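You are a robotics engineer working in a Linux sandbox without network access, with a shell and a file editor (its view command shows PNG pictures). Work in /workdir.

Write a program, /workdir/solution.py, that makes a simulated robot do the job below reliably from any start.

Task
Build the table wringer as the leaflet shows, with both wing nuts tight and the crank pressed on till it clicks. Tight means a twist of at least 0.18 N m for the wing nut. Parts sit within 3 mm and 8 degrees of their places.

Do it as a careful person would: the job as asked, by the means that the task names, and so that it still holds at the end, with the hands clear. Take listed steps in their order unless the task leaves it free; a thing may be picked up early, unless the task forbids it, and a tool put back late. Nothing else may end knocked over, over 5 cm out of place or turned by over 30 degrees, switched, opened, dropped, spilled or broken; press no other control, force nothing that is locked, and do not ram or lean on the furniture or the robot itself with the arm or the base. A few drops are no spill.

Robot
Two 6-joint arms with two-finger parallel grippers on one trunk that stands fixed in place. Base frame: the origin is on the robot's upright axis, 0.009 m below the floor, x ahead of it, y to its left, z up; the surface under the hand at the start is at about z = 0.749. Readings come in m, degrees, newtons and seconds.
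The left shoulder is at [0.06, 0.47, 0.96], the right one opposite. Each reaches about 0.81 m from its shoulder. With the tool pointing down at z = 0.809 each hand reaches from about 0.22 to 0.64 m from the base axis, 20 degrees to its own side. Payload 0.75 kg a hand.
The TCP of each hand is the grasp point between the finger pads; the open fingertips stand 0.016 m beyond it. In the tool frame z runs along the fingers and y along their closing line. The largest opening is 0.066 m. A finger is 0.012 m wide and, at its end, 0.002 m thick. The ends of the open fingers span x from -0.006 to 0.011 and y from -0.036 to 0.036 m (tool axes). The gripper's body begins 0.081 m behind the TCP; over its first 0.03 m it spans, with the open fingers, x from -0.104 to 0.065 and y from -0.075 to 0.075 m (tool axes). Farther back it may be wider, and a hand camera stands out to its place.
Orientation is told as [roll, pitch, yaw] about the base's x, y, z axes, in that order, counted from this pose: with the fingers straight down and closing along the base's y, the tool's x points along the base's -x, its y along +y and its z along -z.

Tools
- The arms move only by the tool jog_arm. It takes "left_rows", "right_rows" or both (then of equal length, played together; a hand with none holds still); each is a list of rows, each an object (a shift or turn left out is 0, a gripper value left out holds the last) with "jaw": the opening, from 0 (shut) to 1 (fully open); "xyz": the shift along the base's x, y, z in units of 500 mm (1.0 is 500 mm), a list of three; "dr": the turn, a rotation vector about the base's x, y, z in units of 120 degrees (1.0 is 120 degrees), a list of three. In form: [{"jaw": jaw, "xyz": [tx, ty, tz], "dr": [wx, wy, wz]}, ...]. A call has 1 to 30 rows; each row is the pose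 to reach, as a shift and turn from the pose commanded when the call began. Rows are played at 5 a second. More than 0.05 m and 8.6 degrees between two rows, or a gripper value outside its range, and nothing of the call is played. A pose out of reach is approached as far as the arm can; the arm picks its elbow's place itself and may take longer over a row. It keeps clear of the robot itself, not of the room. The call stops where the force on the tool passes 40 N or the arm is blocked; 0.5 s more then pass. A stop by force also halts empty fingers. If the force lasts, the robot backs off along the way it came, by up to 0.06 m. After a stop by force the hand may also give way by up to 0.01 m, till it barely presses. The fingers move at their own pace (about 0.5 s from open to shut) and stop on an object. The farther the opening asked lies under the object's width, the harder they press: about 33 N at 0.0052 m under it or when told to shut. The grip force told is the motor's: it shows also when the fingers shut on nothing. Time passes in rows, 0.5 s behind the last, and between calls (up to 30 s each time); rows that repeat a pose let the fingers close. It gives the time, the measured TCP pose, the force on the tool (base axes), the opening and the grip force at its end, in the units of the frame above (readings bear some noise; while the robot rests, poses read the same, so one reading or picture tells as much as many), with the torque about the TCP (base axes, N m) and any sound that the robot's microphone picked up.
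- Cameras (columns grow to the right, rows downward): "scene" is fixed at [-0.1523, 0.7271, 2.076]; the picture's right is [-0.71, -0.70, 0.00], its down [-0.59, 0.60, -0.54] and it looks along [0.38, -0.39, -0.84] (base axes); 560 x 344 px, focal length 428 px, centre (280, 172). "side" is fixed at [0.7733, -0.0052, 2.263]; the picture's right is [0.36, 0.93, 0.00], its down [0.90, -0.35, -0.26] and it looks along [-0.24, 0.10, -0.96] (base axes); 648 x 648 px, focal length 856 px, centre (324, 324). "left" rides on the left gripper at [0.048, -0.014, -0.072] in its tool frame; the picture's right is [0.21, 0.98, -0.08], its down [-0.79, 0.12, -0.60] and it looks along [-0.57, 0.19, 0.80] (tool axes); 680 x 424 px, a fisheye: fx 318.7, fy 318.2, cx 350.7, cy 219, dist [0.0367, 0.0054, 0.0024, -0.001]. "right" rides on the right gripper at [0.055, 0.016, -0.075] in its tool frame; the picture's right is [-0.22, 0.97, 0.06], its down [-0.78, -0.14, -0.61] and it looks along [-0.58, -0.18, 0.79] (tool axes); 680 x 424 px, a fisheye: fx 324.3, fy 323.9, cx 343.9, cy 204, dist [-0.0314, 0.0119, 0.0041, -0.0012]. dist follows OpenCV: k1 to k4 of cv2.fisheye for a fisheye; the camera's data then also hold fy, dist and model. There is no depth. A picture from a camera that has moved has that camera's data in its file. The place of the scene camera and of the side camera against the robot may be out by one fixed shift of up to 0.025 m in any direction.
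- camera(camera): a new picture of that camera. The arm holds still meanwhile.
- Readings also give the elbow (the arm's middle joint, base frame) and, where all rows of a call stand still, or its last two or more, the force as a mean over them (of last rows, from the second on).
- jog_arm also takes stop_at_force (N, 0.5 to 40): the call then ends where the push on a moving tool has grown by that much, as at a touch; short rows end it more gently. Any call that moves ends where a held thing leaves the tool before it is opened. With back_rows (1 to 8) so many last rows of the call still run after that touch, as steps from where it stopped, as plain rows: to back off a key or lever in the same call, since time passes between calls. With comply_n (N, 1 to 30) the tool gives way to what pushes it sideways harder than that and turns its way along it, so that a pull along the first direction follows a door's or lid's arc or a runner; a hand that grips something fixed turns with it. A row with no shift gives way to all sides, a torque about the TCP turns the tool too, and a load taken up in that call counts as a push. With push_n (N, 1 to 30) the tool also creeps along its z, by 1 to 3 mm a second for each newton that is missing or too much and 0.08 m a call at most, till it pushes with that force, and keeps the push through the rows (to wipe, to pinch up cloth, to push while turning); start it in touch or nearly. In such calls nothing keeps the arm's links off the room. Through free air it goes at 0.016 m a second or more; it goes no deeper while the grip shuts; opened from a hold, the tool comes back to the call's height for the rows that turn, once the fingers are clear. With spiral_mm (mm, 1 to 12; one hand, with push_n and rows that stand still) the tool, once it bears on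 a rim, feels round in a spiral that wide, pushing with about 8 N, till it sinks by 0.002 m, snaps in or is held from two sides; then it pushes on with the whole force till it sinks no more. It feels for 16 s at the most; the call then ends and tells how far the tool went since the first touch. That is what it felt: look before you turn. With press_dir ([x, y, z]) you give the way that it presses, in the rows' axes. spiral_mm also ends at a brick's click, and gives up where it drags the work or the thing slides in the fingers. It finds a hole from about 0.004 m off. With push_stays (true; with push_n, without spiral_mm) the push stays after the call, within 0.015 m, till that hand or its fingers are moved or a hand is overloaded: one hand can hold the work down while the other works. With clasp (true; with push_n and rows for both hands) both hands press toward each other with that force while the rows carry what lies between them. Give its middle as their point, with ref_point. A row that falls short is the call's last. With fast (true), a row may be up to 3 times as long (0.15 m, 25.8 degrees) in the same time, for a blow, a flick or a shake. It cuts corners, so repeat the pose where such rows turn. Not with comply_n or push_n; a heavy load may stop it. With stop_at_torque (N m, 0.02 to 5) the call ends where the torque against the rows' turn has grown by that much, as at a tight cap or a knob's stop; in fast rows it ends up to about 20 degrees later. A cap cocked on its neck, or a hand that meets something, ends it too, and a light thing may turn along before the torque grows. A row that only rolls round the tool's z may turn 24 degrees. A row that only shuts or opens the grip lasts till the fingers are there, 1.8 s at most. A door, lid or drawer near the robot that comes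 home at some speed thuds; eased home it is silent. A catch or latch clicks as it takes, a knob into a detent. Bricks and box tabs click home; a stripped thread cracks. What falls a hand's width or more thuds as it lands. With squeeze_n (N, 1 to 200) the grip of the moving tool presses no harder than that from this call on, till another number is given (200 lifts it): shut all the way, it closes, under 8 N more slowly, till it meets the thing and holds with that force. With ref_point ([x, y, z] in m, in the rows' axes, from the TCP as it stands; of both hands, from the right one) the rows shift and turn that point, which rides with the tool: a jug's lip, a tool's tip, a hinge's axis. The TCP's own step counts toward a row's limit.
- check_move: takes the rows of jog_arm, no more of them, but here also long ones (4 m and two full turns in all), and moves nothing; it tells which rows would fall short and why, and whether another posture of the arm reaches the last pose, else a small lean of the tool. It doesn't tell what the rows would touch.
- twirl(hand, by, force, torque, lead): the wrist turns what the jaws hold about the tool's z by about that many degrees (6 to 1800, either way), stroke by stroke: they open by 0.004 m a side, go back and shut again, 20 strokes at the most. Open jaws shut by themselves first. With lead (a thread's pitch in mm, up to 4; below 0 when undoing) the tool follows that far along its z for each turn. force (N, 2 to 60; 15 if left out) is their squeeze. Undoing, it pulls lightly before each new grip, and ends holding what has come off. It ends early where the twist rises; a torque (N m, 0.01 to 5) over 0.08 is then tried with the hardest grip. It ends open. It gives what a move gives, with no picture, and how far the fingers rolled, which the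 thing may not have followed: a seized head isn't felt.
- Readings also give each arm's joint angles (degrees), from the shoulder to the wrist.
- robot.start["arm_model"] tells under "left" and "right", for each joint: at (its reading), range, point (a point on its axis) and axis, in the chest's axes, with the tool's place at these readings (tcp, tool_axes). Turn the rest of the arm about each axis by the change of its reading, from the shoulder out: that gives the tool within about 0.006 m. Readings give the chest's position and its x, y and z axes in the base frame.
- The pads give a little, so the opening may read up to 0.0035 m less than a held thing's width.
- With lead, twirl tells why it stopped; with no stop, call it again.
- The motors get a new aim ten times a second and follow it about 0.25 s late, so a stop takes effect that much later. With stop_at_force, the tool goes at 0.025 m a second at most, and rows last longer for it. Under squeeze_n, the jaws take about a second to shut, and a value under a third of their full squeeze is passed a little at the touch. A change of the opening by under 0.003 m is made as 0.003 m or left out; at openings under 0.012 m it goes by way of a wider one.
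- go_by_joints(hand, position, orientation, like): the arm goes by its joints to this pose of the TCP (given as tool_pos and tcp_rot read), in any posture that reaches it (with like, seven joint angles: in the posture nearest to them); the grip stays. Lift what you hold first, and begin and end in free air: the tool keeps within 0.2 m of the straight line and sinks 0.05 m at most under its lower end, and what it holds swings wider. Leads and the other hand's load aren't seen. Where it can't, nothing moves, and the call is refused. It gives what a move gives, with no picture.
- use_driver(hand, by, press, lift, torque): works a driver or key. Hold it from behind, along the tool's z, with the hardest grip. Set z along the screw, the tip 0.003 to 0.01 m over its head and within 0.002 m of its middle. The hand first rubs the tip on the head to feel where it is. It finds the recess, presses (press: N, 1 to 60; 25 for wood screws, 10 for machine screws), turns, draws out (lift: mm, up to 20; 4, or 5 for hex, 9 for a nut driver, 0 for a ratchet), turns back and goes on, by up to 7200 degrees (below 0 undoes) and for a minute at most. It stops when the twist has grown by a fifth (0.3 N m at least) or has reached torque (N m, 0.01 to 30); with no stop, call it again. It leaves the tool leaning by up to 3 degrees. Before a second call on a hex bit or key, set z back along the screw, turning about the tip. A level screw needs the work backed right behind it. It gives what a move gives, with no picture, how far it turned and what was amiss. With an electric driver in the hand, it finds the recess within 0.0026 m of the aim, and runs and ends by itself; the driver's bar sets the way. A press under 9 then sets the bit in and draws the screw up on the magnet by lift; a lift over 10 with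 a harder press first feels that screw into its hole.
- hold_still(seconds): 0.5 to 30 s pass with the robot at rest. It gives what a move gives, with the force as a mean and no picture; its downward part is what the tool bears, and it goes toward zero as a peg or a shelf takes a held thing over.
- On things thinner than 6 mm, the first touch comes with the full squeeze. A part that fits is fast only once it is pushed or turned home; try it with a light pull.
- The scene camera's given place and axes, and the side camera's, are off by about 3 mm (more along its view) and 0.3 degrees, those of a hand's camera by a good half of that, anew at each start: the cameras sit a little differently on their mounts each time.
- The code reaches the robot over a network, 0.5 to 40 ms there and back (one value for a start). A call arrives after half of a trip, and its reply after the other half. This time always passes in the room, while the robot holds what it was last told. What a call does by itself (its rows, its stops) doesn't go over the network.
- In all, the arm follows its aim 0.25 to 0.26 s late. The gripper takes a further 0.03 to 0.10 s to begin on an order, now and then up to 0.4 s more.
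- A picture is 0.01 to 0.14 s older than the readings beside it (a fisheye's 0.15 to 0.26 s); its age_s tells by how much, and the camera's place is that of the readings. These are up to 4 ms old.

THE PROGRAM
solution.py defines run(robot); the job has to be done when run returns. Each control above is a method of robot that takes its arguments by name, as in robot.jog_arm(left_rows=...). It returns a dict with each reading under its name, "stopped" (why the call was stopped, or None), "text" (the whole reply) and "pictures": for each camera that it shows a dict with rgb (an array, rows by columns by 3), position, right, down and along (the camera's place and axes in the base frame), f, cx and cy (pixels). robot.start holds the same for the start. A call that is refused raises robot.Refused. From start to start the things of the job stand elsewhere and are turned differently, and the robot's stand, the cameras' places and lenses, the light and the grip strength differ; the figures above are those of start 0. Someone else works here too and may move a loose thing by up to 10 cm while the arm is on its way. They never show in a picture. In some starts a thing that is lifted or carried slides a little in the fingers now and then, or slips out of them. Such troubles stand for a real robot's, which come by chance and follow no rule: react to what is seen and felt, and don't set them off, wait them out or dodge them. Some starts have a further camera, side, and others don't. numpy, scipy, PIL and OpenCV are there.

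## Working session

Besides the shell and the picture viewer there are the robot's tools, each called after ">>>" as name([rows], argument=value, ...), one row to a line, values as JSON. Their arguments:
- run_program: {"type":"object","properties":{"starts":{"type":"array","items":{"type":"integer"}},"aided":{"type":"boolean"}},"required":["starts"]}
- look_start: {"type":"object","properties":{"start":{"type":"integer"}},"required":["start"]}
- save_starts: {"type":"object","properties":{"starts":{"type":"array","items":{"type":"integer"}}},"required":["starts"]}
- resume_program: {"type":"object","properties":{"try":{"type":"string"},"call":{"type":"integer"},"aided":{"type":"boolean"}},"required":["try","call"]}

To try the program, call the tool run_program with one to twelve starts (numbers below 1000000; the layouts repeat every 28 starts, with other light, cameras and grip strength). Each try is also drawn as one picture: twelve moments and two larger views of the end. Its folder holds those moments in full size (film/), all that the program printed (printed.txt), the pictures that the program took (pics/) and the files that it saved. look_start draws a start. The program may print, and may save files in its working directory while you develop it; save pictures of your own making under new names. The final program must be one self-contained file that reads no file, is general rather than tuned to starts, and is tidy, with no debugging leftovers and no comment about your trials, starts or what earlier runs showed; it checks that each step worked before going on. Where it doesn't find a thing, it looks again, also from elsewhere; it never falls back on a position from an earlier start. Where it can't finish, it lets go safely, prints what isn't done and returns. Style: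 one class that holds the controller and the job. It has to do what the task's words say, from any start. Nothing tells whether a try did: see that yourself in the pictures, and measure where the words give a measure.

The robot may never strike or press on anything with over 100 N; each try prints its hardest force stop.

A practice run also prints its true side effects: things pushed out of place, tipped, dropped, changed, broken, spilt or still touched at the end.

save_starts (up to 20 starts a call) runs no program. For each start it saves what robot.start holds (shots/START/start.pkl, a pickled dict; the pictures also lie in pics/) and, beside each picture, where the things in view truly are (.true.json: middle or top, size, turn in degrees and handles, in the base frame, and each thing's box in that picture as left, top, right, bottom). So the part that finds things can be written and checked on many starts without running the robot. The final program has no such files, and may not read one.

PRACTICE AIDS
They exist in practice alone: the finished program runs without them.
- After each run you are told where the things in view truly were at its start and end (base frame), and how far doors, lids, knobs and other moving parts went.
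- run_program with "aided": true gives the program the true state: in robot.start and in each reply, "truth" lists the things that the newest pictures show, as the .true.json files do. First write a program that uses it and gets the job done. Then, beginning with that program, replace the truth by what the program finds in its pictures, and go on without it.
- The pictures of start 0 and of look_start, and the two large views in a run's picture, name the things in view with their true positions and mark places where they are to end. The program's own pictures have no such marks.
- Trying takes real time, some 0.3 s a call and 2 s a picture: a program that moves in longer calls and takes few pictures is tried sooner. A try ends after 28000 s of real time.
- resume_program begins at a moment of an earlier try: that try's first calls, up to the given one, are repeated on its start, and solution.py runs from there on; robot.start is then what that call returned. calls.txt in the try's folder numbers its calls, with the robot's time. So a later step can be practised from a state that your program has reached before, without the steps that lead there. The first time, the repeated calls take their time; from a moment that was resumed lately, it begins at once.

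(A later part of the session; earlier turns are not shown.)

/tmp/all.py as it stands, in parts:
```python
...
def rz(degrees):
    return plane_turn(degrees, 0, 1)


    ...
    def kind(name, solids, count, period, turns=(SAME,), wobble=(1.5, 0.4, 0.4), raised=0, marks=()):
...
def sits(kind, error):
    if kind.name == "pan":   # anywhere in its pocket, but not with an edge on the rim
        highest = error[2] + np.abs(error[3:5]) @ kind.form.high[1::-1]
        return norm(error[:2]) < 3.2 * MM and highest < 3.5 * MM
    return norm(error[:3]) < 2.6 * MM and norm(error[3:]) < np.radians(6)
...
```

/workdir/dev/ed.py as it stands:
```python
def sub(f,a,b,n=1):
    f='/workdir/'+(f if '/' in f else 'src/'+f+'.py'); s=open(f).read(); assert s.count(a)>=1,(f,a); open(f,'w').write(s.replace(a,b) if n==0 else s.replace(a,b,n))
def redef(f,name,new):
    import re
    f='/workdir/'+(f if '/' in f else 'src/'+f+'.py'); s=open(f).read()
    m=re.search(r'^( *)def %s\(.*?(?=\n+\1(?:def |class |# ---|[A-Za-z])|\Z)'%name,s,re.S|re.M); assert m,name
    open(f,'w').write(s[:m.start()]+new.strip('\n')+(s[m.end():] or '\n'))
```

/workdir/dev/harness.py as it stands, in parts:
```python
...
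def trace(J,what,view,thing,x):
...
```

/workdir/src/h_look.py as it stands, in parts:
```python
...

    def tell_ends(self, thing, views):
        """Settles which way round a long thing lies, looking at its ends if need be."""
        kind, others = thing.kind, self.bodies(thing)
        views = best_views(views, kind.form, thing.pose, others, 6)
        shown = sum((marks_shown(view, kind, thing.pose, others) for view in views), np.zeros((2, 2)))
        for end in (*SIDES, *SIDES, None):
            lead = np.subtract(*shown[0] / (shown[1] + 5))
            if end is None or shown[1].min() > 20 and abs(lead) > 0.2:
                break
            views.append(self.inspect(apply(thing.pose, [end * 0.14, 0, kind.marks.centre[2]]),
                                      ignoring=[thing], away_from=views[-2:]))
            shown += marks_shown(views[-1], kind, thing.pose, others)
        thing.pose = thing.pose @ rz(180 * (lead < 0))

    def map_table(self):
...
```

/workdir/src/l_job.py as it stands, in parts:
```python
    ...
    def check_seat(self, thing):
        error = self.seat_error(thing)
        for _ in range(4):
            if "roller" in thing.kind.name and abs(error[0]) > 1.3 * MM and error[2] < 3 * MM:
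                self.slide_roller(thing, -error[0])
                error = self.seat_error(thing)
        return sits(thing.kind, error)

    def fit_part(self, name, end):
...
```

```bash
cd /workdir; cat src/c_parts.py; cat src/f_find.py
```

```text
# ---------------------------------------------------------------- the kit, in millimetres

PAINTS = ["none", "table", "green", "steel", "wood", "brass", "red", "cream", "grey", "white",
          "black", "mirror", "bore"]
SIDES = (1, -1)
CHEEK, STUD = 135.0, 21.5   # the slotted cheeks along the frame's x, their studs along its y
POST_TOP, STUD_TOP, SLOT_FLOOR, HUB_END = 179.7, 206.0, 60.0, 186.5
WEIGHTS = {"cream roller": 5.3, "grey roller": 5.2, "bar": 4.4, "brass block": 1.7, "crank": 0.8}   # N


def frame_solids():
    solids = [box(-155, 155, -68, 68, 0, 7, "green")]
    for end in SIDES:
        x0, x1 = end * CHEEK - 10, end * CHEEK + 10
        solids += [box(end * 101.5, end * 104.5, -49.5, 49.5, 7, 13, "green"),
                   box(-101.5, 101.5, end * 46.5, end * 49.5, 7, 13, "green"),
                   prism([(-62, 7), (62, 7), (31, 40), (-31, 40)], 0, x0, x1, "green"),
                   box(x0, x1, -6.75, 6.75, 40, SLOT_FLOOR, "green"),
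                   lathe((end * CHEEK, STUD, 0), 2,
                         [(POST_TOP, 3), (STUD_TOP - 1, 3), (STUD_TOP, 2)], "steel")]
        for s in SIDES:
            post = [(s * 6.75, 40), (s * 31, 40), (s * 31, 156), (s * 13, 156), (s * 6.75, 148)]
            solids += [prism(post, 0, x0, x1, "green"),
                       box(x0, x1, s * 13, s * 31, 156, POST_TOP, "green")]
    return solids


def pan_solids():
    def ring(x, y, c):
        half = [(x, y - c), (x - c, y), (c - x, y), (-x, y - c)]
        return half + [(-a, -b) for a, b in half]
    outer, inner = ring(100, 45, 3.5), ring(97.5, 42.5, 2.5)
    walls = [prism([outer[i - 1], outer[i], inner[i], inner[i - 1]], 2, 0, 18, "white")
             for i in range(8)]
    return [prism(inner, 2, 0, 2, "white"), *walls]


def bearing_solids():
    ears = [box(a * 11.2, a * 15.7, b * 6, b * 17, 0, 20, "wood") for a in SIDES for b in SIDES]
    return [box(-15.7, 15.7, -6, 6, 0, 15.5, "wood"), *ears]


def roller_solids(paint, reach):
    return [lathe((0, 0, 0), 0, [(-109, 20), (109, 20)], paint),
            lathe((0, 0, 0), 0, [(-156, 5), (-109, 5)], "steel"),
            lathe((0, 0, 0), 0, [(109, 5), (reach, 5)], "steel")]


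def block_solids():
    flanges = [box(s * 11.2, s * 15.7, -17, 17, 0, 34.5, "brass") for s in SIDES]
    return [box(-11, 11, -6, 6, 0, 34.5, "brass"), *flanges,
            lathe((0, 0, 0), 2, [(34.5, 3), (46, 3)], "brass")]


def tube(radius, bore, height, paint):
    return [lathe((0, 0, 0), 2, [(0, radius), (height, radius)], paint),
            lathe((0, 0, 0), 2, [(-0.05, bore), (height + 0.05, bore)], "bore")]


def bar_solids(z=0):
    solids = [box(-115, 115, -16, 16, z, z + 14, "green")]
    for end in SIDES:
        solids += [box(end * 115, end * 155, -31, 31, z, z + 14, "green"),
                   lathe((end * CHEEK, STUD, z), 2, [(13, 4.25), (14.05, 4.25)], "black")]
    return solids


def nut_solids():
    wing = np.array([(6.5, 2.6), (12, 5.1), (18.8, 16.2), (18.6, 20.5), (13.8, 21.7), (6.5, 11.9)])
    wings = [prism(wing * (s, 1), 0, -1.85, 1.85, "mirror") for s in SIDES]
    return [*tube(7.85, 3.4, 12.5, "mirror"), *wings]


def crank_solids():
    return [lathe((0, 0, 0), 2, [(0, 13), (28, 13)], "green"), box(0, 64, -8, 8, 23, 28, "green"),
            lathe((56, 0, 0), 2, [(28, 8), (48, 10.5), (68, 11), (88, 8)], "red")]


def rest_solids():
    solids = [box(-130, 130, -4.2, 4.2, 0, 3, "wood")]
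    for end in SIDES:
        solids.append(box(end * 130, end * 141, -58, 58, 0, 20, "wood"))
        solids += [box(end * 130, end * 141, y - 2.5, y + 2.5, 20, 28, "wood")
                   for y in (-47.5, -25, 25, 47.5)]
    return solids


def leaflet_solids():
    return [prism([(-98, 0), (98, 0), (59, 272)], 0, -215, 215, "white")]


def finger_solids(opening, knuckles=False):
    """The two fingers in the tool's frame; they toe in, so they hold with their tips."""
    def section(side, z, x0, x1, y0, y1):
        return [(x, side * (opening / 2 + y), z)
                for x, y in ((x0, y0), (x1, y0), (x1, y1), (x0, y1))]
    solids = [loft(section(s, 16, -2.6, 7.6, 0, 2), section(s, -30, -18.8, 16.8, 4.5, 22), "black")
              for s in SIDES]
    if knuckles:
        for s in SIDES:
            middle = section(s, -44, -25, 26, 3, 31)
            solids += [loft(section(s, -30, -19, 17, 4, 22), middle, "black"),
                       loft(middle, section(s, -80, -37, 30, 3, 38), "black")]
    return solids


TIP = shift(2.5 * MM, 0, 12 * MM)   # where the fingertips hold, in the tool's frame
DOWN = np.diag([-1.0, 1.0, -1.0, 1.0])
LEANS = (0, 15, -15, 30, -30, 42, -42)


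def pinches(point, across, width, leans=LEANS, seating=45, cost=0.0, room=7):
    """Grips at a point, closing along the y of across, from either side and at several leans.

    Those that lean by no more than seating also serve to put the part into the wringer.
    """
    return [Record(point=np.array(point, float), width=width, room=room, seats=abs(lean) <= seating,
                   turn=across @ ry(lean) @ rz(side) @ DOWN, cost=cost)
            for lean in leans for side in (0, 180)]


def sized(grips, scale):
    """Grips as tool poses in the part's axes, in metres."""
    return [Record(pose=shift(*grip.point * scale * MM) @ grip.turn @ inv(TIP), seats=grip.seats,
                   width=grip.width * scale * MM, cost=grip.cost,
                   opening=(grip.width * scale + 2 * grip.room) * MM) for grip in grips]


def grips_for(name):
    about = (*LEANS, 52, -52, 90, -90, 132, -132)
    if name == "frame":
        return [grip for s in SIDES for grip in pinches((CHEEK, s * 19, 128), rz(90), 20, room=9)]
    if name == "pan":
        return [*(grip for x in (-16, 0, 16)
                  for grip in pinches((x, 43.8, 12), SAME, 2.5, seating=15, cost=abs(x) / 50)),
                *pinches((98.8, 0, 9), rz(90), 2.5, seating=-1, cost=4)]
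    if "roller" in name:
        return [grip for x in (-9, 0, 9)
                for grip in pinches((x, 0, -6), SAME, 40, LEANS, 15, abs(x) / 20)]
    if name == "bar":
        return [grip for x in (-25, 0, 25) for slant in (0, 13, -13)
                for grip in pinches((x, 0, 9 if slant else 7.5), rx(slant), 32, room=6,
                                    seating=20 - abs(x), cost=(abs(x) + abs(slant)) / 6)]
    if name == "bearing":
        return [*pinches((0, 0, 10), rz(90), 31, about, 15),
                *pinches((13, 0, 10), SAME, 34, about, -1, 1.5)]
    if name == "brass block":
        return [*pinches((0, 0, 22), rz(90), 31, about, 30),
                *pinches((13, 0, 20), SAME, 34, about, -1, 2)]
    if name == "buffer":
        return pinches((0, 0, 9.7), SAME, 21, about[:11], 15)
    if name == "wing nut":
        leans = (*LEANS[1:], *(s * lean for lean in (52, 65, 80, 95, 115, 135) for s in SIDES))
        return [*pinches((0, 0, 11), SAME, 36.5, (0,), room=6),
                *pinches((0, 0, 15.5), SAME, 36.5, leans, -1, room=6)]
    if name == "crank":
        hub = [(10, 0, (0, -20)), (8, 0, (15,)), (9, 15, (0, 20)), (7.5, 15, (27,)), (7, 15, (34,))]
        handle = [(62, roll, (0, 20, 35)) for roll in (0, 20, -20)]
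        grips = [grip for s in SIDES
                 for x, width, cost, places in ((0, 26, 0, hub), (56, 21.7, 3, handle))
                 for z, roll, leans in places
                 for grip in pinches((x, 0, z), rz(-s * roll) @ rx(s * 90) @ rz(s * 90), width,
                                     leans, cost=cost, room=6)]
        for grip in grips:   # it goes on by its hub, with the hand leaning away from the wringer
            grip.seats = grip.point[0] == 0 and grip.turn[2, 2] < -0.4
        return grips
    return []


def clamp_paths(scale):
    """From either side, the open tool's way astride the crank's cheek and hub.

    It ends with the inner fingertip on the shaft.
    """
    way = MM * np.array([(-5, -62, 28), (-5, -52, 22), (-5, -44, 16), (-5, -38, 12), (-5, -24, 9),
                         (0, -22, 8), (0, 2, 5), (0, 0, 0)])
    return np.array([shift(*(way * [1, side, 1] + np.array([CHEEK - 10, 0, 85.5]) * scale * MM).T)
                     @ rx(65 * side) @ ry(2) @ rz(-95 * side) @ DOWN
                     @ shift(2.6 * MM, side * OPEN / 2, -16 * MM) for side in SIDES])


def twins_of(name, period, scale):
    """The turns after which a thing looks and works the same."""
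    twins = [rz(yaw) for yaw in range(0, 360, period)]
    if "roller" in name:
        twins = [twin @ rx(roll) for roll in (0, 14, -14, 28, -28) for twin in twins]
    if name == "buffer":
        twins += [shift(z=19.5 * MM * scale) @ rx(180) @ twin for twin in twins[::6]]
    return np.array(twins)


def make_kinds(scale):
    """The kinds of things at the kit's scale.

    A kind looks the same after a turn by its period about its z; it lies on the table in one of
    its lies, usually the first, with some wobble in height, roll and pitch. Its marks are the
    solids that tell its two ends apart; its clarity is low if it may mirror the dark hand.
    """
    def kind(name, solids, count, period, turns=(SAME,), wobble=(1.5, 0.4, 0.4), raised=0, marks=()):
        small = max(norm(item.corners).max() for item in solids) < 60
        form, lies = shape(solids, scale, 1.5 if small else 4), []
        for turn in turns:
            corners = apply(turn, form.corners)
            middle = (corners.min(0) + corners.max(0)) / 2 * (not raised)
            lies.append(shift(*-middle[:2], raised * scale * MM - corners[:, 2].min()) @ turn)
        return name, Record(name=name, form=form, count=count, period=period, lies=lies,
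                            wobble=wobble, small=small, grips=sized(grips_for(name), scale),
                            twins=twins_of(name, period, scale), weight=WEIGHTS.get(name, 0) * scale ** 3,
                            marks=shape(marks, scale, 1.5) if marks else None,
                            clarity=0.7 if name == "brass block" else 1)

    frame, bar = frame_solids(), bar_solids()
    return dict([
        kind("frame", frame, 1, 360, marks=[item for item in frame if item.paint == "steel"]),
        kind("leaflet", leaflet_solids(), 1, 360, wobble=(2, 2, 0.5)),
        kind("bar", bar, 1, 360, marks=[item for item in bar if item.paint == "black"]),
        kind("grey roller", roller_solids("grey", 156), 1, 180, wobble=(3, 0.01, 1), raised=5),
        kind("pan", pan_solids(), 1, 180),
        kind("cream roller", roller_solids("cream", 180), 1, 360, wobble=(3, 0.01, 1), raised=5,
             marks=[lathe((0, 0, 0), 0, [(160, 5), (180, 5)], "steel")]),
        kind("rest", rest_solids(), 1, 180),
        kind("crank", crank_solids(), 1, 360, ry(4.5) @ rx(np.array([87.7, -87.7])), (1.5, 2, 2)),
        kind("buffer", tube(11, 4.3, 19.5, "red"), 2, 30, (SAME, ry(90))),
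        kind("brass block", block_solids(), 2, 180, (SAME, rx(90), ry(90))),
        kind("bearing", bearing_solids(), 2, 180, (SAME, rx(90), ry(90), rx(180))),
        kind("wing nut", nut_solids(), 2, 180, (ry(95), SAME), (1.5, 8, 3)),
    ])



def lying(kind, pose, millimetres, degrees):
    """A prior for a thing that lies about at a pose."""
    along = pose[:3, 0] if abs(pose[2, 0]) < 0.7 else pose[:3, 2]
    return expect(kind.form, pose, (millimetres, millimetres, *kind.wobble, degrees),
                  rz(heading(along)))


def track_along(view, kind, pose, others):
    """Tracks a large thing that lies about at a pose, but may be far off along its length."""
    finds = [track(view, lying(kind, pose, 7, 3), others, 600)]
    if finds[0].weakest < 0.6 * finds[0].score:
        finds += [track(view, lying(kind, pose @ shift(side * x * MM), 7, 3), others, 400)
                  for x in (15, 30, 45, 60) for side in SIDES]
    return max(finds, key=lambda found: merit(found) * (1 + 0.15 * (found is finds[0])))


def lie_of(kind, pose):
    return max(kind.lies, key=lambda lie: lie[2, :3] @ pose[2, :3])


def nearest_twin(kind, pose, former):
    twins = pose @ kind.twins
    return twins[(twins[:, :3, :3] * former[:3, :3]).sum((1, 2)).argmax()]


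def find_large(views, kind, lie, spots, yaws, others):
    """Poses among the spots in which a large thing shows by both its paints and its edges."""
    finds = []
    for guess in sweep(views, kind.form, lie, spots, yaws, 3):
        near = best_views(views, kind.form, guess.pose, others, 3)
        if near:
            pose = track(near[0], lying(kind, guess.pose, 10, 2.5), others).pose
            found = fit(near, lying(kind, pose, 10, 2.5), others, reaches=(10, 6, 4))
            finds.append(Record(kind=kind, pose=found.pose, score=guess.score + found.score))
    return finds


def marks_shown(view, kind, pose, others):
    """How much of a thing's marks a view shows, and could show, as it lies and end for end."""
    pose, shown = fit([view], lying(kind, pose, 4, 1), others).pose, np.zeros((2, 2))
    slides = np.mgrid[-2:3, -2:3].reshape(2, -1, 1).transpose(1, 2, 0)
    for i, turned in enumerate((pose, pose @ rz(180))):
        edge = edges_in(view, kind.marks, turned, [(kind.form, turned), *others], 1.5)
        if len(edge.pixels) > 5:
            shown[:, i] = support(view, edge, edge.pixels + slides, 1.2).sum(1).max(), len(edge.pixels)
    return shown


def mosaic(views, spots, others=()):
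    """The logarithm of the colours at spots of the table's plane, and where any view shows them."""
    total = weights = 0.0
    for view in views:
        pixels, shown = unhidden(view, spots, others)
        weight = (shown / norm(spots - view.pose[:3, 3]) ** 6)[..., None]
        total, weights = total + weight * sample(view.rgb, pixels), weights + weight
    return np.log(total / (weights + 1e-9) + 8).astype(np.float32), weights[..., 0] > 0


def find_table(views, centre, height):
    """The table's rectangle, by its straight edges round a spot near its middle."""
    step, halves = 0.005, np.array([110, 200])
    cells = np.dstack(np.mgrid[-halves[0]:halves[0] + 1, -halves[1]:halves[1] + 1])
    plan, shown = mosaic(views, np.insert(centre[:2] + cells * step, 2, height, 2))
    shown = cv2.erode(np.float32(shown & (plan[..., 1] > 3.9)), np.ones((5, 5)))
    plan = blur(plan, 1) @ np.float32([[3, 0, 0], [-3, -3, 1], [0, 3, 0]])
    best = Record(score=-1)
    for yaw in np.arange(-12, 12.1, 0.5):
        pixels = (cells @ rz(yaw)[:2, :2].T + halves)[..., ::-1]
        image, weight = sample(plan, pixels), sample(shown, pixels)[..., None]
        score, middle = 0, []
        for axis, size in enumerate(np.round(TABLE_SIZE / step).astype(int)):
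            slope = np.moveaxis(np.gradient(image, axis=axis) * weight, axis, 0)[:, 60:-60]
            lines = norm(np.median(slope, 1)) ** 0.7
            pairs = lines[size:] + lines[:-size]
            score += pairs.max()
            middle.append((pairs.argmax() + size / 2 - halves[axis]) * step)
        if score > best.score:
            best = Record(score=score, pose=shift(*centre[:2], height) @ rz(yaw) @ shift(*middle))
    return best.pose


TABLE_SIZE = np.array([0.7, 1.395])


def within(points, plot, margin=0.035):
    """Tells which points lie over the table, whose middle is at plot."""
    return (np.abs(apply(inv(plot), points)[..., :2]) < TABLE_SIZE / 2 - margin).all(-1)


def tint_within(views, plot):
    """The middling colour of the table in a camera's views."""
    spots, found = grid(0.02, plot[2, 3]), []
    spots = spots[within(spots, plot)]
    for view in views:
        pixels, shown = unhidden(view, spots[norm(spots - view.pose[:3, 3]) < 0.6], ())
        found.append(sample(colours(view.rgb), pixels)[shown > 0])
    found = np.vstack(found)
    return np.median(found[norm((found - np.median(found, 0)) * [3, 3, 1]) < 0.5], 0)


def find_clutter(views, spots, plot, others):
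    """Things on the table that are not of the kit, each taken for a tall drum."""
    plan, shown = mosaic(views, spots, others)
    shown &= within(spots, plot @ shift(0.04), -0.03)
    covered = np.uint8(shown & (plan[..., 0] < np.median(plan[shown][:, 0]) - 0.6))
    rims = cv2.findContours(covered, cv2.RETR_EXTERNAL, cv2.CHAIN_APPROX_SIMPLE)[0]
    cv2.drawContours(covered, rims, -1, 1, cv2.FILLED)
    depth, drums = cv2.distanceTransform(covered, cv2.DIST_L2, 5) * norm(spots[0, 1] - spots[0, 0]), []
    while depth.max() > 0.03:
        spot, radius = spots[np.unravel_index(depth.argmax(), depth.shape)], depth.max() + 0.005
        form = shape([lathe((0, 0, 0), 2, [(0, radius / MM), (90, radius / MM)], "black")], 1.0, 10)
        drums.append(Record(kind=Record(name="clutter", form=form, small=False, marks=None), pose=shift(*spot)))
        depth[norm(spots - spot) < radius + 0.03] = 0
    return drums


def unhidden(view, points, others):
    """Pixels of points, and one for each that the view shows, else zero."""
    back = inv(view.pose)
    seen = apply(back, points)
    pixels = project(view.lens, seen)
    shown = sample(view.clear, pixels) > 0.9
    bodies = [(form, back @ pose) for form, pose in others]
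    shown[shown] = cast_all(bodies, unit(seen[shown]))[0] > norm(seen[shown])
    return pixels, shown.astype(np.float32)


def busy_spots(views, spots, plot, others):
    """The spots of a grid that show edges running all ways, as small parts do; plainest first."""
    total, weights = 0.0, 0.02
    for view in views:
        height, width = view.clear.shape
        beams = rays(view.lens, np.dstack(np.meshgrid(np.arange(1.5, width, 4), np.arange(1.5, height, 4))))
        beams, eye = beams @ view.pose[:3, :3].T, view.pose[:3, 3]
        floor = eye + beams * (plot[2, 3] - eye[2]) / np.minimum(beams[..., 2:], -0.05)
        free = unhidden(view, floor, others)[1] * within(floor, plot, 0)
        free = cv2.erode(cv2.resize(free, (width, height)), np.ones((7, 7))) > 0.9
        image = np.log(blur(view.rgb.astype(np.float32), 1) + 20)
        gy, gx = np.gradient(image, axis=(0, 1))
        gain = free / (norm(gx) ** 2 + norm(gy) ** 2 + 0.008)
        size = 0.011 * view.lens.fx / (eye[2] - plot[2, 3] + 0.05)
        xx, yy, xy = (blur((a * b).sum(2) * gain, size) for a, b in ((gx, gx), (gy, gy), (gx, gy)))
        pixels, shown = unhidden(view, spots + [0, 0, 0.01], others)
        weight = blur(shown, 1.5) ** 2 * (0.4 / norm(spots - eye)) ** 4
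        total = total + weight * sample(xx + yy - np.hypot(xx - yy, 2 * xy), pixels)
        weights = weights + weight
    score = total / weights
    peaks = (score == cv2.dilate(score, np.ones((9, 9)))) & (score > 0.02)
    return spots[peaks][np.argsort(-score[peaks])]


def shading(form, pose, eye, beams):
    """Four layers that a shape's picture is made of: its top, itself, its shadow and the ground."""
    beams, size = beams.reshape(-1, 3) @ pose[:3, :3], beams.shape[:2]
    far, higher = (cast(form, apply(inv(pose), eye + [0, 0, up]), beams)[0].reshape(size)
                   for up in (0, 1e-4))
    top, whole = (blur(np.float32(mask), 0.8) for mask in (higher > far + 0.9e-4, far < 9))
    return np.array([top, whole, blur(whole, 3) * (1 - whole), np.ones_like(whole)])


def resemblance(view, kinds, lies, spot, others):
    """How much of what a view shows round a spot each small kind explains, in each lie and yaw."""
    size, slide, step = 38, 13, 1.7 * MM
    eye, centre, wide = view.pose[:3, 3], spot + [0, 0, 0.012], (size + 2 * slide,) * 2
    across = unit(np.cross(centre - eye, [1, 0, 0]))
    axes = np.array([across, np.cross(unit(centre - eye), across)]) * step
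    beams = unit(centre + (np.dstack(np.indices(wide)) - (wide[0] - 1) / 2) @ axes - eye)
    pixels, weight = unhidden(view, eye + beams * (spot[2] - eye[2]) / beams[..., 2:], others)
    weight = cv2.erode(weight, np.ones((3, 3)))
    patch = np.moveaxis(sample(colours(view.rgb, 1.2), pixels) * [3, 3, 1], 2, 0)
    patch -= (patch * weight).sum((1, 2), keepdims=True) / (weight.sum() + 1e-6)

    def slid(layers, images):
        sums = np.fft.irfft2(np.fft.rfft2(layers, wide).conj() * np.fft.rfft2(images * weight))
        return np.moveaxis(sums[..., :2 * slide + 1, :2 * slide + 1], (-2, -1), (0, 1))

    variance = slid(np.ones((size, size)), np.square(patch).sum(0)) + 0.004 * size ** 2
    finds = []
    for kind, lie in ((kind, lie) for kind in kinds for lie in kind.lies[:lies]):
        odds = odds_at(view, pixels, kind.form.paints[0])
        period = kind.period if abs(lie[2, 2]) > 0.99 else 360
        for yaw in range(0, period * int((weight * odds).sum() > 15), 15):
            pose = shift(*spot) @ rz(yaw) @ lie
            layers = shading(kind.form, pose, eye, beams[slide:-slide, slide:-slide])
            shared = slid(layers[:, None], patch)
            factors = np.linalg.solve(slid(layers[:, None] * layers, 1) + np.eye(4), shared)
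            score = ((factors * shared).sum((2, 3)) / variance
                     * np.sqrt(0.01 + np.abs(slid(layers[1], odds)) / layers[1].sum()))
            beam = centre + (np.array(divmod(score.argmax(), 2 * slide + 1)) - slide) @ axes - eye
            place = eye + beam * (centre[2] - eye[2]) / beam[2]
            finds.append(Record(kind=kind, lie=lie, pose=shift(*(place - centre)) @ pose, score=score.max()))
    return sorted(finds, key=lambda found: -found.score)


def scan(view, form, poses, reach=0.014):
    """Slides a shape's outline, in each of some poses, over a view; gives the best places first."""
    eye, centre = view.pose[:3, 3], apply(poses[0], form.centre)
    slide, half = (int(view.lens.fx * size / norm(centre - eye)) for size in (reach, 1.2 * form.radius))
    origin = project(view.lens, apply(inv(view.pose), centre))
    patch = origin + np.dstack(np.indices((2 * (slide + half) + 1,) * 2)) - slide - half
    shown, finds = {}, []
    for pose in poses:
        edge, total = edges_in(view, form, pose, ()), np.zeros((2 * slide + 1,) * 2, np.float32)
        ways = np.round(np.degrees(np.arctan2(*edge.normals.T[::-1])) / 20) % 18 * 20
        corners = np.clip(edge.pixels - origin + half + 0.5, 0, 2 * half).astype(int)
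        for (x, y), key in zip(corners, zip(ways, *edge.paints)):
            if key not in shown:
                point = Record(normals=rz(key[0])[None, :2, 0], paints=np.array(key[1:])[:, None])
                shown[key] = support(view, point, patch, 1.2)
            total += shown[key][x:x + len(total), y:y + len(total)]
        pixel = origin + divmod(total.argmax(), len(total)) - slide
        beam = view.pose[:3, :3] @ rays(view.lens, pixel)
        place = eye + beam * (centre[2] - eye[2]) / beam[2]
        finds.append(Record(pose=shift(*place - centre) @ pose, score=total.max() / (len(ways) + 5)))
    return sorted(finds, key=lambda found: -found.score)


def identify(view, kinds, lies, spot, others):
    """The small things that may lie near a spot of a close view, the likeliest first."""
    guesses, finds = resemblance(view, kinds, lies, spot, others), []
    if guesses and norm((middle(guesses[0]) - spot)[:2]) > 0.016:
        guesses = resemblance(view, kinds, lies, np.append(middle(guesses[0])[:2], spot[2]), others)
    for kind, lie in ((kind, lie) for kind in kinds for lie in kind.lies[:lies]):
        likely = [guess for guess in guesses if guess.lie is lie and guess.score > 0.3 * guesses[0].score]
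        if not likely:
            continue
        yaws = np.arange(0, kind.period if abs(lie[2, 2]) > 0.99 else 360, 4)
        scanned = scan(view, kind.form, likely[0].pose @ inv(lie) @ rz(yaws) @ lie)
        fits = [*(track(view, lying(kind, guess.pose, 2.5, 7), others, 375) for guess in likely[:2]),
                *(fit([view], lying(kind, guess.pose, 2, 4), others, reaches=(3, 2, 2)) for guess in scanned[:4])]
        weight = likely[0].score ** 0.5 * (1 if lie is kind.lies[0] or kind.name == "wing nut" else 0.8)
        finds += [Record(kind=kind, pose=found.pose, score=weight * (found.score + found.weakest) / 2) for found in fits]
    return sorted(finds, key=lambda found: -found.score)
```

```bash
cd /workdir/dev; python - <<'E'
from ed import *
sub('h_look','''    def tell_ends(self, thing, views):
        """Settles which way round a long thing lies, looking at its ends if need be."""''','''    def tell_ends(self, thing, views, trust=0.0):
        """Settles which way round a long thing lies; tells whether that is as it was thought to."""''')
sub('h_look','''        thing.pose = thing.pose @ rz(180 * (lead < 0))
''','''        self.trace("ends %.2f" % lead, None, thing, np.zeros(6))
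        thing.pose = thing.pose @ rz(180 * (lead < -trust))
        return lead >= -trust
''')
sub('l_job','''        return sits(thing.kind, error)
''','''        if thing.kind.name == "cream roller" and not self.tell_ends(thing, [], 0.2):
            return False
        return sits(thing.kind, error)
''')
E
cat harness.py xb.py; ./mk dev/harness.py dev/xb.py
```

```text
import sys,pickle,traceback,os,copy
np.set_printoptions(suppress=True,linewidth=220,precision=1)
class Spy:
    def __init__(s,r): s.r=r; s.n=0; s.start=r.start; s.Refused=r.Refused; s.truth={}; s.last=r.start; s.seen=[]; s.t=r.start.get('time_s',0); s.keep(r.start)
    def keep(s,o):
        if o.get('truth'): s.now=o['truth']; s.seen.append((s.n,o['truth']))
    def __getattr__(s,name):
        f=getattr(s.r,name)
        def g(**k):
            s.n+=1; o=f(**k); s.keep(o); s.last=o; s.t=o.get('time_s',s.t)
            if o.get('stopped'): log('  STOP',name,o['stopped'])
            for l in o.get('text','').split('\n'):
                if any(w in l for w in('sound','hear','click','thud','crack','microph')) or (name=='twirl' or 'push_n' in k) and not l.startswith(('left_','right_','chest','time')): log('  TEXT',l)
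            return o
        return g
def log(*a): print('%4d %4.0f'%(SPY.n,SPY.t),*a,flush=True)
def six(g): return (np.asarray(g)*[1e3,1e3,1e3,57.3,57.3,57.3]).round(1)
def state(J): return {k:v for k,v in J.__dict__.items() if k not in('robot','reply')}
def checkpoint(J,name):
    pickle.dump(state(J),open('ck_%s_%d.pkl'%(name,SPY.n),'wb')); log('== checkpoint',name,'cpu %.0f'%time.process_time())
def raw(v): return Record(hand=v.hand,lens=v.lens,joints=v.joints,rgb=v.rgb,width=v.width,n=getattr(v,'n',0))
VIEWS=[]
_snap=WringerJob.snap
def snap(J,arm):
    v=_snap(J,arm); v.n=SPY.n; r=raw(v); r.rgb=None; r.things=[(t.kind.name,t.pose) for t in J.things]; r.hold=getattr(arm,'hold',None) if arm.load else None; r.load=arm.load and arm.load.kind.name; r.bias=arm.bias; VIEWS.append(r); return v
WringerJob.snap=snap
def trace(J,what,view,thing,x):
    if what=='step': checkpoint(J,x[0].split()[0][:4]+(str(x[-1]) if len(x)>2 else '')); return
    if what=='setback': log('SETBACK',x,'['+'>'.join(f.name for f in traceback.extract_tb(sys.exc_info()[2])[-3:])+']'); return
    n=thing.kind.name[:5]
    if what=='width': return
    if what=='leg':
        T=thing.pose@x.twin@x.grip.pose; log('LEG',n,x.arm.name,'cost %.1f'%x.cost,'at',middle(thing)*1e3,'tilt %.0f'%angle(T[:3,2],[0,0,-1]),'odd' if not x.grip.width else 'seat' if x.stop is None else x.stop[:3,3]*1e3); return
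    if view is None: log(' ',what,n,six(x),true_rel(J,thing) if what=='SEAT' else crank_rel(J) if what[:4] in('feel','prod','clam') else ''); return
    a=J.arms[view.hand]; old=a.tool@a.hold if what=='load' else thing.pose; new=nearest_twin(thing.kind,x.pose,old); B=inv(a.tool@TIP)
    log(' ',what,n,'s%.0f w%.0f n%d'%(x.score*100,x.weakest*100,x.count),six(gap(B@new@inv(old)@inv(B),SAME) if what=='load' else gap(new,old)),'dw %.1f'%((a.width-a.grip.width)*1e3) if what=='load' else '')
    z=2; im=cv2.resize((255*(view.rgb[...,::-1]/255.)**.8).astype(np.uint8),None,fx=z,fy=z,interpolation=cv2.INTER_CUBIC) if getattr(view,'im',None) is None else view.im; view.im=im
    for p in edges_in(view,thing.kind.form,x.pose,J.bodies(thing),2.5).pixels: cv2.circle(im,tuple(np.round((p+.5)*z-.5).astype(int).tolist()),1,(255,255,0) if what=='frame' else (255,0,255),-1)
    cv2.imwrite('v%04d.jpg'%view.n,im,[1,80])
WringerJob.trace=trace
_follow=WringerJob.follow; MOVES=open('moves.txt','w')
def follow(J,arm,path,*a,**k):
    q=arm.joints; r=_follow(J,arm,path,*a,**k); T=biased(arm.name,arm.bias,path[-1]); B=inv(rz(path[-1][0]))
    print(SPY.n,sys._getframe(1).f_code.co_name,sys._getframe(2).f_code.co_name,len(path),'dq',path[-1]-q,'eq',arm.joints-path[-1],'err',six(gap(B@arm.tool,B@T)),'sag',arm.sag,'q',arm.joints,'lag',(arm.joints-postures(arm.name,arm.command))*10,arm.name,k.get('free',True),file=MOVES,flush=True); return r
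WringerJob.follow=follow
TN={'frame':'frame','leaflet':'leaflet','bar':'top bar','pan':'drip','grey roller':'grey top','cream roller':'cream','rest':'rest','crank':'crank','buffer':'buffer','brass block':'brass','wing nut':'nut','bearing':'bearing'}
def true_rel(J,t):
    T=[o for _,x in SPY.seen for o in x]
    if not T: return ''
    f=[o for o in T if 'frame' in o['name']][-1]; F=shift(*f['centre'][:2],f['foot_top_z'][0])@rz(heading(J.frame.pose[:3,0])); S=seat_of(t.kind.name,t.end,J.scale); c=apply(S,t.kind.form.centre)
    O=[o for o in SPY.now if TN[t.kind.name] in o['name']]
    if not O: return 'unseen'
    o=min(O,key=lambda o:norm(apply(inv(F),np.array(o['centre']))-c)); return '%s tilt %s yaw %s z %s'%((apply(inv(F),np.array(o['centre']))-c)*1e3,o['tilt'],o['yaw'],o['foot_top_z'])
def crank_rel(J):
    T=[o for _,x in SPY.seen for o in x]
    if not T: return ''
    L=lambda n:[o for o in T if n in o['name']][-1]; f=L('frame'); F=inv(shift(*f['centre'][:2],f['foot_top_z'][0])@rz(heading(J.frame.pose[:3,0]))); P=lambda n:apply(F,np.array(L(n)['centre']))*1e3; k=J.scale
    c=P('crank'); r=P('cream')[0]-12*k
    return 'T eng %.1f yz %s tilt %d cream %.1f grey %.1f'%(180*k+r-c[0]+44*k,c[1:]-[0,80.5*k],L('crank')['tilt'],r,P('grey top')[0])
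def run(robot):
    global SPY
    sys.stdout=open('out.txt','w'); SPY=Spy(robot)
    if 'RESUME' in globals():
        J=WringerJob.__new__(WringerJob); J.robot=SPY; r=robot.start if 'left_tool_pos' in robot.start else SPY.hold_still(seconds=0.5)
        C=[(f,pickle.load(open(f,'rb'))) for f in RESUME]
        f,c=min(C,key=lambda c:sum(norm(c[1]['arms'][h].joints-postures(h,read_tool(r,h))) for h in HANDS)); J.frame_astray=False; J.__dict__.update(c); J.note(r); SPY.n+=int(f[:-4].split('_')[-1]); log('resumed',f)
        if hasattr(J,'kinds'):
            J.kinds=make_kinds(J.scale)
            for t in J.things:
                if t.kind.name in STAGES or t is J.frame: t.kind=J.kinds[t.kind.name]; t.grudges=0
        if 'fixup' in globals(): fixup(J)
    else: J=WringerJob(SPY)
    try: main(J)
    except Exception: traceback.print_exc(file=sys.stdout)
    finally:
        checkpoint(J,'end'); pickle.dump((VIEWS,SPY.seen),open('views.pkl','wb')); sys.stdout.flush()
def main(J):
    J.build()
```

>>> run_program(starts=[24,25,26,3,5,9,18], aided=true)

```text
start 24: the program ran to its end; ended at 4298 s after 2586 calls; force stops 1, the hardest at 42 N; side effects: none; picture: runs/065_start24/film.png
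truly, at the start (base frame, m): green wringer frame middle [0.476, -0.09, 0.854], turned -113.0 degrees; white drip pan middle [0.563, 0.182, 0.753], turned -3.0 degrees; wooden bearing block middle [0.399, -0.408, 0.754], turned 43.0 degrees; wooden bearing block middle [0.296, -0.497, 0.754], turned 108.0 degrees; brass pressure block middle [0.312, -0.265, 0.768], turned 50.0 degrees; brass pressure block middle [0.541, -0.294, 0.768], turned -20.0 degrees; red rubber buffer middle [0.264, 0.325, 0.754], turned 34.0 degrees; red rubber buffer middle [0.338, 0.264, 0.754], turned -83.0 degrees; cream drive roller middle [0.326, -0.009, 0.771], turned -7.0 degrees; grey top roller middle [0.251, 0.014, 0.771], turned 173.0 degrees; green top bar middle [0.596, 0.483, 0.751], turned 24.0 degrees; wing nut middle [0.398, -0.327, 0.751], turned 119.0 degrees; wing nut middle [0.268, -0.339, 0.751], turned -53.0 degrees; green wringer crank middle [0.506, -0.37, 0.757], turned 1.0 degrees; wooden roller rest middle [0.29, 0.009, 0.758], turned -97.0 degrees; wringer leaflet middle [0.746, -0.296, 0.885], turned -87.0 degrees
truly, at the end (base frame, m): green wringer frame middle [0.471, 0.362, 0.854], turned -97.0 degrees; white drip pan middle [0.472, 0.362, 0.761], turned 82.0 degrees; wooden bearing block middle [0.453, 0.219, 0.818], turned 83.0 degrees; wooden bearing block middle [0.489, 0.506, 0.818], turned 83.0 degrees; brass pressure block middle [0.49, 0.505, 0.9], turned 83.0 degrees; brass pressure block middle [0.454, 0.219, 0.9], turned 83.0 degrees; red rubber buffer middle [0.455, 0.218, 0.924], turned -132.0 degrees; red rubber buffer middle [0.49, 0.505, 0.924], turned 83.0 degrees; cream drive roller middle [0.47, 0.347, 0.831], turned -7.0 degrees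; grey top roller middle [0.47, 0.364, 0.873], turned -7.0 degrees; green top bar middle [0.472, 0.361, 0.943], turned -97.0 degrees; wing nut middle [0.476, 0.216, 0.962], turned 50.0 degrees; wing nut middle [0.512, 0.502, 0.962], turned 157.0 degrees; green wringer crank middle [0.449, 0.145, 0.801], turned -7.0 degrees

start 25: the program ran to its end; ended at 1564 s after 1044 calls; force stops 0; side effects: none; picture: runs/065_start25/film.png
truly, at the start (base frame, m): green wringer frame middle [0.509, 0.018, 0.838], turned -83.0 degrees; white drip pan middle [0.519, 0.333, 0.748], turned -118.0 degrees; wooden bearing block middle [0.412, -0.235, 0.749], turned -103.0 degrees; wooden bearing block middle [0.487, -0.373, 0.749], turned -141.0 degrees; brass pressure block middle [0.517, -0.417, 0.762], turned -15.0 degrees; brass pressure block middle [0.661, -0.315, 0.762], turned 100.0 degrees; red rubber buffer middle [0.343, -0.217, 0.749], turned -173.0 degrees; red rubber buffer middle [0.308, 0.299, 0.749], turned 26.0 degrees; cream drive roller middle [0.315, 0.046, 0.764], turned 4.0 degrees; grey top roller middle [0.383, 0.039, 0.764], turned 4.0 degrees; green top bar middle [0.711, 0.392, 0.746], turned -105.0 degrees; wing nut middle [0.53, -0.227, 0.747], turned 71.0 degrees; wing nut middle [0.391, 0.456, 0.747], turned 86.0 degrees; green wringer crank middle [0.566, -0.348, 0.752], turned -5.0 degrees; wooden roller rest middle [0.35, 0.048, 0.753], turned -86.0 degrees
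truly, at the end (base frame, m): green wringer frame middle [0.466, 0.42, 0.838], turned -73.0 degrees; white drip pan middle [0.468, 0.419, 0.756], turned 107.0 degrees; wooden bearing block middle [0.429, 0.543, 0.806], turned 107.0 degrees; wooden bearing block middle [0.504, 0.297, 0.806], turned 107.0 degrees; brass pressure block middle [0.504, 0.297, 0.879], turned 107.0 degrees; brass pressure block middle [0.429, 0.543, 0.879], turned -73.0 degrees; red rubber buffer middle [0.503, 0.297, 0.9], turned 50.0 degrees; red rubber buffer middle [0.428, 0.542, 0.9], turned -32.0 degrees; cream drive roller middle [0.469, 0.41, 0.817], turned 17.0 degrees; grey top roller middle [0.467, 0.42, 0.855], turned -163.0 degrees; green top bar middle [0.467, 0.421, 0.918], turned -73.0 degrees; wing nut middle [0.448, 0.549, 0.934], turned 133.0 degrees; wing nut middle [0.523, 0.304, 0.934], turned 146.0 degrees; green wringer crank middle [0.526, 0.238, 0.792], turned 17.0 degrees

start 26: the program ran to its end; ended at 1967 s after 1259 calls; force stops 0; side effects: none; picture: runs/065_start26/film.png
truly, at the start (base frame, m): green wringer frame middle [0.505, 0.092, 0.857], turned -91.0 degrees; white drip pan middle [0.382, 0.336, 0.757], turned -5.0 degrees; wooden bearing block middle [0.419, 0.556, 0.758], turned -51.0 degrees; wooden bearing block middle [0.63, 0.363, 0.758], turned 116.0 degrees; brass pressure block middle [0.579, -0.133, 0.772], turned -64.0 degrees; brass pressure block middle [0.379, -0.205, 0.772], turned 66.0 degrees; red rubber buffer middle [0.327, -0.204, 0.758], turned -60.0 degrees; red rubber buffer middle [0.486, -0.43, 0.758], turned 63.0 degrees; cream drive roller middle [0.308, 0.023, 0.775], turned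 12.0 degrees; grey top roller middle [0.371, 0.031, 0.775], turned 8.0 degrees; green top bar middle [0.444, 0.463, 0.755], turned -10.0 degrees; wing nut middle [0.25, -0.293, 0.755], turned -133.0 degrees; wing nut middle [0.579, -0.257, 0.755], turned 91.0 degrees; green wringer crank middle [0.487, -0.306, 0.761], turned 5.0 degrees; wooden roller rest middle [0.333, 0.038, 0.762], turned -82.0 degrees
truly, at the end (base frame, m): green wringer frame middle [0.476, 0.383, 0.857], turned -82.0 degrees; white drip pan middle [0.476, 0.382, 0.766], turned -81.0 degrees; wooden bearing block middle [0.455, 0.525, 0.822], turned -82.0 degrees; wooden bearing block middle [0.496, 0.242, 0.822], turned 98.0 degrees; brass pressure block middle [0.497, 0.242, 0.903], turned -82.0 degrees; brass pressure block middle [0.456, 0.525, 0.903], turned 98.0 degrees; red rubber buffer middle [0.456, 0.525, 0.927], turned 7.0 degrees; red rubber buffer middle [0.498, 0.242, 0.927], turned -84.0 degrees; cream drive roller middle [0.477, 0.369, 0.834], turned -172.0 degrees; grey top roller middle [0.477, 0.384, 0.876], turned -172.0 degrees; green top bar middle [0.475, 0.384, 0.946], turned -82.0 degrees; wing nut middle [0.478, 0.528, 0.964], turned -41.0 degrees; wing nut middle [0.519, 0.244, 0.964], turned -93.0 degrees; green wringer crank middle [0.509, 0.17, 0.805], turned 9.0 degrees

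start 3: the program ran to its end; ended at 1192 s after 770 calls; force stops 0; side effects: none; picture: runs/065_start3/film.png
truly, at the start (base frame, m): green wringer frame middle [0.597, 0.199, 0.856], turned -176.0 degrees; white drip pan middle [0.471, 0.496, 0.755], turned -5.0 degrees; wooden bearing block middle [0.538, -0.102, 0.756], turned 109.0 degrees; wooden bearing block middle [0.282, 0.401, 0.756], turned 38.0 degrees; brass pressure block middle [0.568, -0.025, 0.77], turned -171.0 degrees; brass pressure block middle [0.433, 0.052, 0.77], turned -112.0 degrees; red rubber buffer middle [0.332, -0.26, 0.756], turned 152.0 degrees; red rubber buffer middle [0.504, 0.019, 0.756], turned -168.0 degrees; cream drive roller middle [0.328, 0.163, 0.773], turned -178.0 degrees; grey top roller middle [0.26, 0.179, 0.773], turned -2.0 degrees; green top bar middle [0.489, 0.691, 0.753], turned 173.0 degrees; wing nut middle [0.209, 0.553, 0.753], turned 139.0 degrees; wing nut middle [0.4, -0.257, 0.753], turned 48.0 degrees; green wringer crank middle [0.377, -0.129, 0.759], turned -25.0 degrees; wooden roller rest middle [0.287, 0.175, 0.76], turned -88.0 degrees; wringer leaflet middle [0.734, -0.199, 0.876], turned -89.0 degrees
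truly, at the end (base frame, m): green wringer frame middle [0.45, 0.454, 0.856], turned 141.0 degrees; white drip pan middle [0.449, 0.455, 0.764], turned 142.0 degrees; wooden bearing block middle [0.564, 0.363, 0.82], turned 141.0 degrees; wooden bearing block middle [0.336, 0.544, 0.82], turned -39.0 degrees; brass pressure block middle [0.336, 0.544, 0.903], turned 141.0 degrees; brass pressure block middle [0.563, 0.362, 0.903], turned -39.0 degrees; red rubber buffer middle [0.563, 0.362, 0.927], turned -160.0 degrees; red rubber buffer middle [0.335, 0.543, 0.927], turned -70.0 degrees; cream drive roller middle [0.439, 0.461, 0.833], turned -129.0 degrees; grey top roller middle [0.449, 0.455, 0.876], turned 51.0 degrees; green top bar middle [0.449, 0.455, 0.947], turned 141.0 degrees; wing nut middle [0.209, 0.553, 0.753], turned 139.0 degrees; wing nut middle [0.322, 0.526, 0.965], turned 51.0 degrees; green wringer crank middle [0.377, -0.129, 0.759], turned -25.0 degrees

start 5: the program ran to its end; ended at 3784 s after 1958 calls; force stops 0; side effects: none; picture: runs/065_start5/film.png
truly, at the start (base frame, m): green wringer frame middle [0.535, 0.222, 0.844], turned -68.0 degrees; white drip pan middle [0.33, 0.407, 0.756], turned -55.0 degrees; wooden bearing block middle [0.564, -0.049, 0.757], turned -104.0 degrees; wooden bearing block middle [0.29, -0.293, 0.757], turned 32.0 degrees; brass pressure block middle [0.389, -0.166, 0.769], turned 34.0 degrees; brass pressure block middle [0.4, 0.099, 0.769], turned -149.0 degrees; red rubber buffer middle [0.4, 0.013, 0.757], turned 76.0 degrees; red rubber buffer middle [0.504, -0.054, 0.757], turned 81.0 degrees; cream drive roller middle [0.342, 0.102, 0.772], turned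 -1.0 degrees; grey top roller middle [0.275, 0.115, 0.772], turned 179.0 degrees; green top bar middle [0.575, 0.475, 0.754], turned -157.0 degrees; wing nut middle [0.214, 0.372, 0.754], turned -25.0 degrees; wing nut middle [0.432, 0.166, 0.754], turned 162.0 degrees; green wringer crank middle [0.469, -0.209, 0.76], turned 6.0 degrees; wooden roller rest middle [0.309, 0.114, 0.761], turned -91.0 degrees
truly, at the end (base frame, m): green wringer frame middle [0.463, 0.473, 0.844], turned -73.0 degrees; white drip pan middle [0.464, 0.474, 0.763], turned 107.0 degrees; wooden bearing block middle [0.498, 0.353, 0.813], turned 107.0 degrees; wooden bearing block middle [0.426, 0.594, 0.813], turned -73.0 degrees; brass pressure block middle [0.499, 0.354, 0.884], turned 107.0 degrees; brass pressure block middle [0.427, 0.594, 0.884], turned -73.0 degrees; red rubber buffer middle [0.5, 0.354, 0.905], turned -44.0 degrees; red rubber buffer middle [0.427, 0.593, 0.905], turned 91.0 degrees; cream drive roller middle [0.465, 0.462, 0.824], turned -163.0 degrees; grey top roller middle [0.463, 0.474, 0.861], turned -163.0 degrees; green top bar middle [0.464, 0.473, 0.922], turned -73.0 degrees; wing nut middle [0.518, 0.359, 0.938], turned 167.0 degrees; wing nut middle [0.449, 0.548, 0.765], turned -55.0 degrees; green wringer crank middle [0.469, -0.209, 0.76], turned 6.0 degrees

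start 9: the program ran to its end; ended at 1507 s after 1079 calls; force stops 0; side effects: none; picture: runs/065_start9/film.png
truly, at the start (base frame, m): green wringer frame middle [0.53, -0.019, 0.858], turned -72.0 degrees; white drip pan middle [0.511, 0.291, 0.758], turned 62.0 degrees; wooden bearing block middle [0.292, -0.316, 0.759], turned 88.0 degrees; wooden bearing block middle [0.339, 0.52, 0.759], turned -94.0 degrees; brass pressure block middle [0.322, -0.403, 0.773], turned -134.0 degrees; brass pressure block middle [0.626, -0.267, 0.773], turned -107.0 degrees; red rubber buffer middle [0.231, 0.563, 0.758], turned -106.0 degrees; red rubber buffer middle [0.306, -0.167, 0.758], turned 141.0 degrees; cream drive roller middle [0.369, 0.101, 0.776], turned 5.0 degrees; grey top roller middle [0.292, 0.108, 0.776], turned -175.0 degrees; green top bar middle [0.458, 0.445, 0.756], turned 15.0 degrees; wing nut middle [0.306, -0.109, 0.756], turned -177.0 degrees; wing nut middle [0.34, -0.202, 0.756], turned -73.0 degrees; green wringer crank middle [0.487, -0.282, 0.762], turned 11.0 degrees; wooden roller rest middle [0.331, 0.111, 0.763], turned -85.0 degrees
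truly, at the end (base frame, m): green wringer frame middle [0.46, 0.484, 0.858], turned -73.0 degrees; white drip pan middle [0.461, 0.483, 0.766], turned -73.0 degrees; wooden bearing block middle [0.418, 0.623, 0.823], turned 107.0 degrees; wooden bearing block middle [0.502, 0.346, 0.823], turned 107.0 degrees; brass pressure block middle [0.322, -0.403, 0.773], turned -134.0 degrees; brass pressure block middle [0.626, -0.267, 0.773], turned -107.0 degrees; red rubber buffer middle [0.231, 0.563, 0.758], turned -106.0 degrees; red rubber buffer middle [0.306, -0.167, 0.758], turned 141.0 degrees; cream drive roller middle [0.464, 0.473, 0.835], turned 17.0 degrees; grey top roller middle [0.46, 0.487, 0.878], turned -163.0 degrees; green top bar middle [0.414, 0.726, 0.756], turned -1.0 degrees; wing nut middle [0.306, -0.109, 0.756], turned -177.0 degrees; wing nut middle [0.34, -0.202, 0.756], turned -73.0 degrees; green wringer crank middle [0.487, -0.282, 0.762], turned 11.0 degrees

start 18: the program ran to its end; ended at 1160 s after 796 calls; force stops 1, the hardest at 46 N; side effects: none; picture: runs/065_start18/film.png
truly, at the start (base frame, m): green wringer frame middle [0.494, 0.28, 0.851], turned -97.0 degrees; white drip pan middle [0.484, 0.575, 0.75], turned -168.0 degrees; wooden bearing block middle [0.274, 0.091, 0.751], turned 131.0 degrees; wooden bearing block middle [0.405, -0.104, 0.751], turned 22.0 degrees; brass pressure block middle [0.24, -0.049, 0.765], turned -94.0 degrees; brass pressure block middle [0.28, -0.129, 0.765], turned 94.0 degrees; red rubber buffer middle [0.471, 0.08, 0.751], turned -109.0 degrees; red rubber buffer middle [0.254, 0.687, 0.751], turned 79.0 degrees; cream drive roller middle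 [0.345, 0.321, 0.765], turned -32.0 degrees; grey top roller middle [0.251, 0.331, 0.768], turned 175.0 degrees; green top bar middle [0.553, 0.719, 0.748], turned -11.0 degrees; wing nut middle [0.366, 0.272, 0.748], turned 167.0 degrees; wing nut middle [0.25, 0.041, 0.748], turned -97.0 degrees; green wringer crank middle [0.383, 0.041, 0.755], turned 9.0 degrees; wooden roller rest middle [0.291, 0.327, 0.756], turned -95.0 degrees; wringer leaflet middle [0.68, 0.018, 0.879], turned -100.0 degrees
truly, at the end (base frame, m): green wringer frame middle [0.488, 0.297, 0.851], turned -101.0 degrees; white drip pan middle [0.487, 0.296, 0.759], turned 78.0 degrees; wooden bearing block middle [0.517, 0.438, 0.816], turned -101.0 degrees; wooden bearing block middle [0.459, 0.154, 0.816], turned 78.0 degrees; brass pressure block middle [0.459, 0.154, 0.898], turned -101.0 degrees; brass pressure block middle [0.516, 0.438, 0.898], turned 79.0 degrees; red rubber buffer middle [0.458, 0.155, 0.922], turned 169.0 degrees; red rubber buffer middle [0.515, 0.439, 0.922], turned 159.0 degrees; cream drive roller middle [0.484, 0.282, 0.828], turned -11.0 degrees; grey top roller middle [0.489, 0.296, 0.871], turned -11.0 degrees; green top bar middle [0.489, 0.297, 0.941], turned -101.0 degrees; wing nut middle [0.326, 0.119, 0.748], turned -113.0 degrees; wing nut middle [0.245, 0.085, 0.748], turned -88.0 degrees; green wringer crank middle [0.383, 0.041, 0.755], turned 9.0 degrees; wooden roller rest middle [0.289, 0.328, 0.756], turned -96.0 degrees; pink conditioner flask middle [0.384, -0.741, 0.812], turned -95.0 degrees
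```

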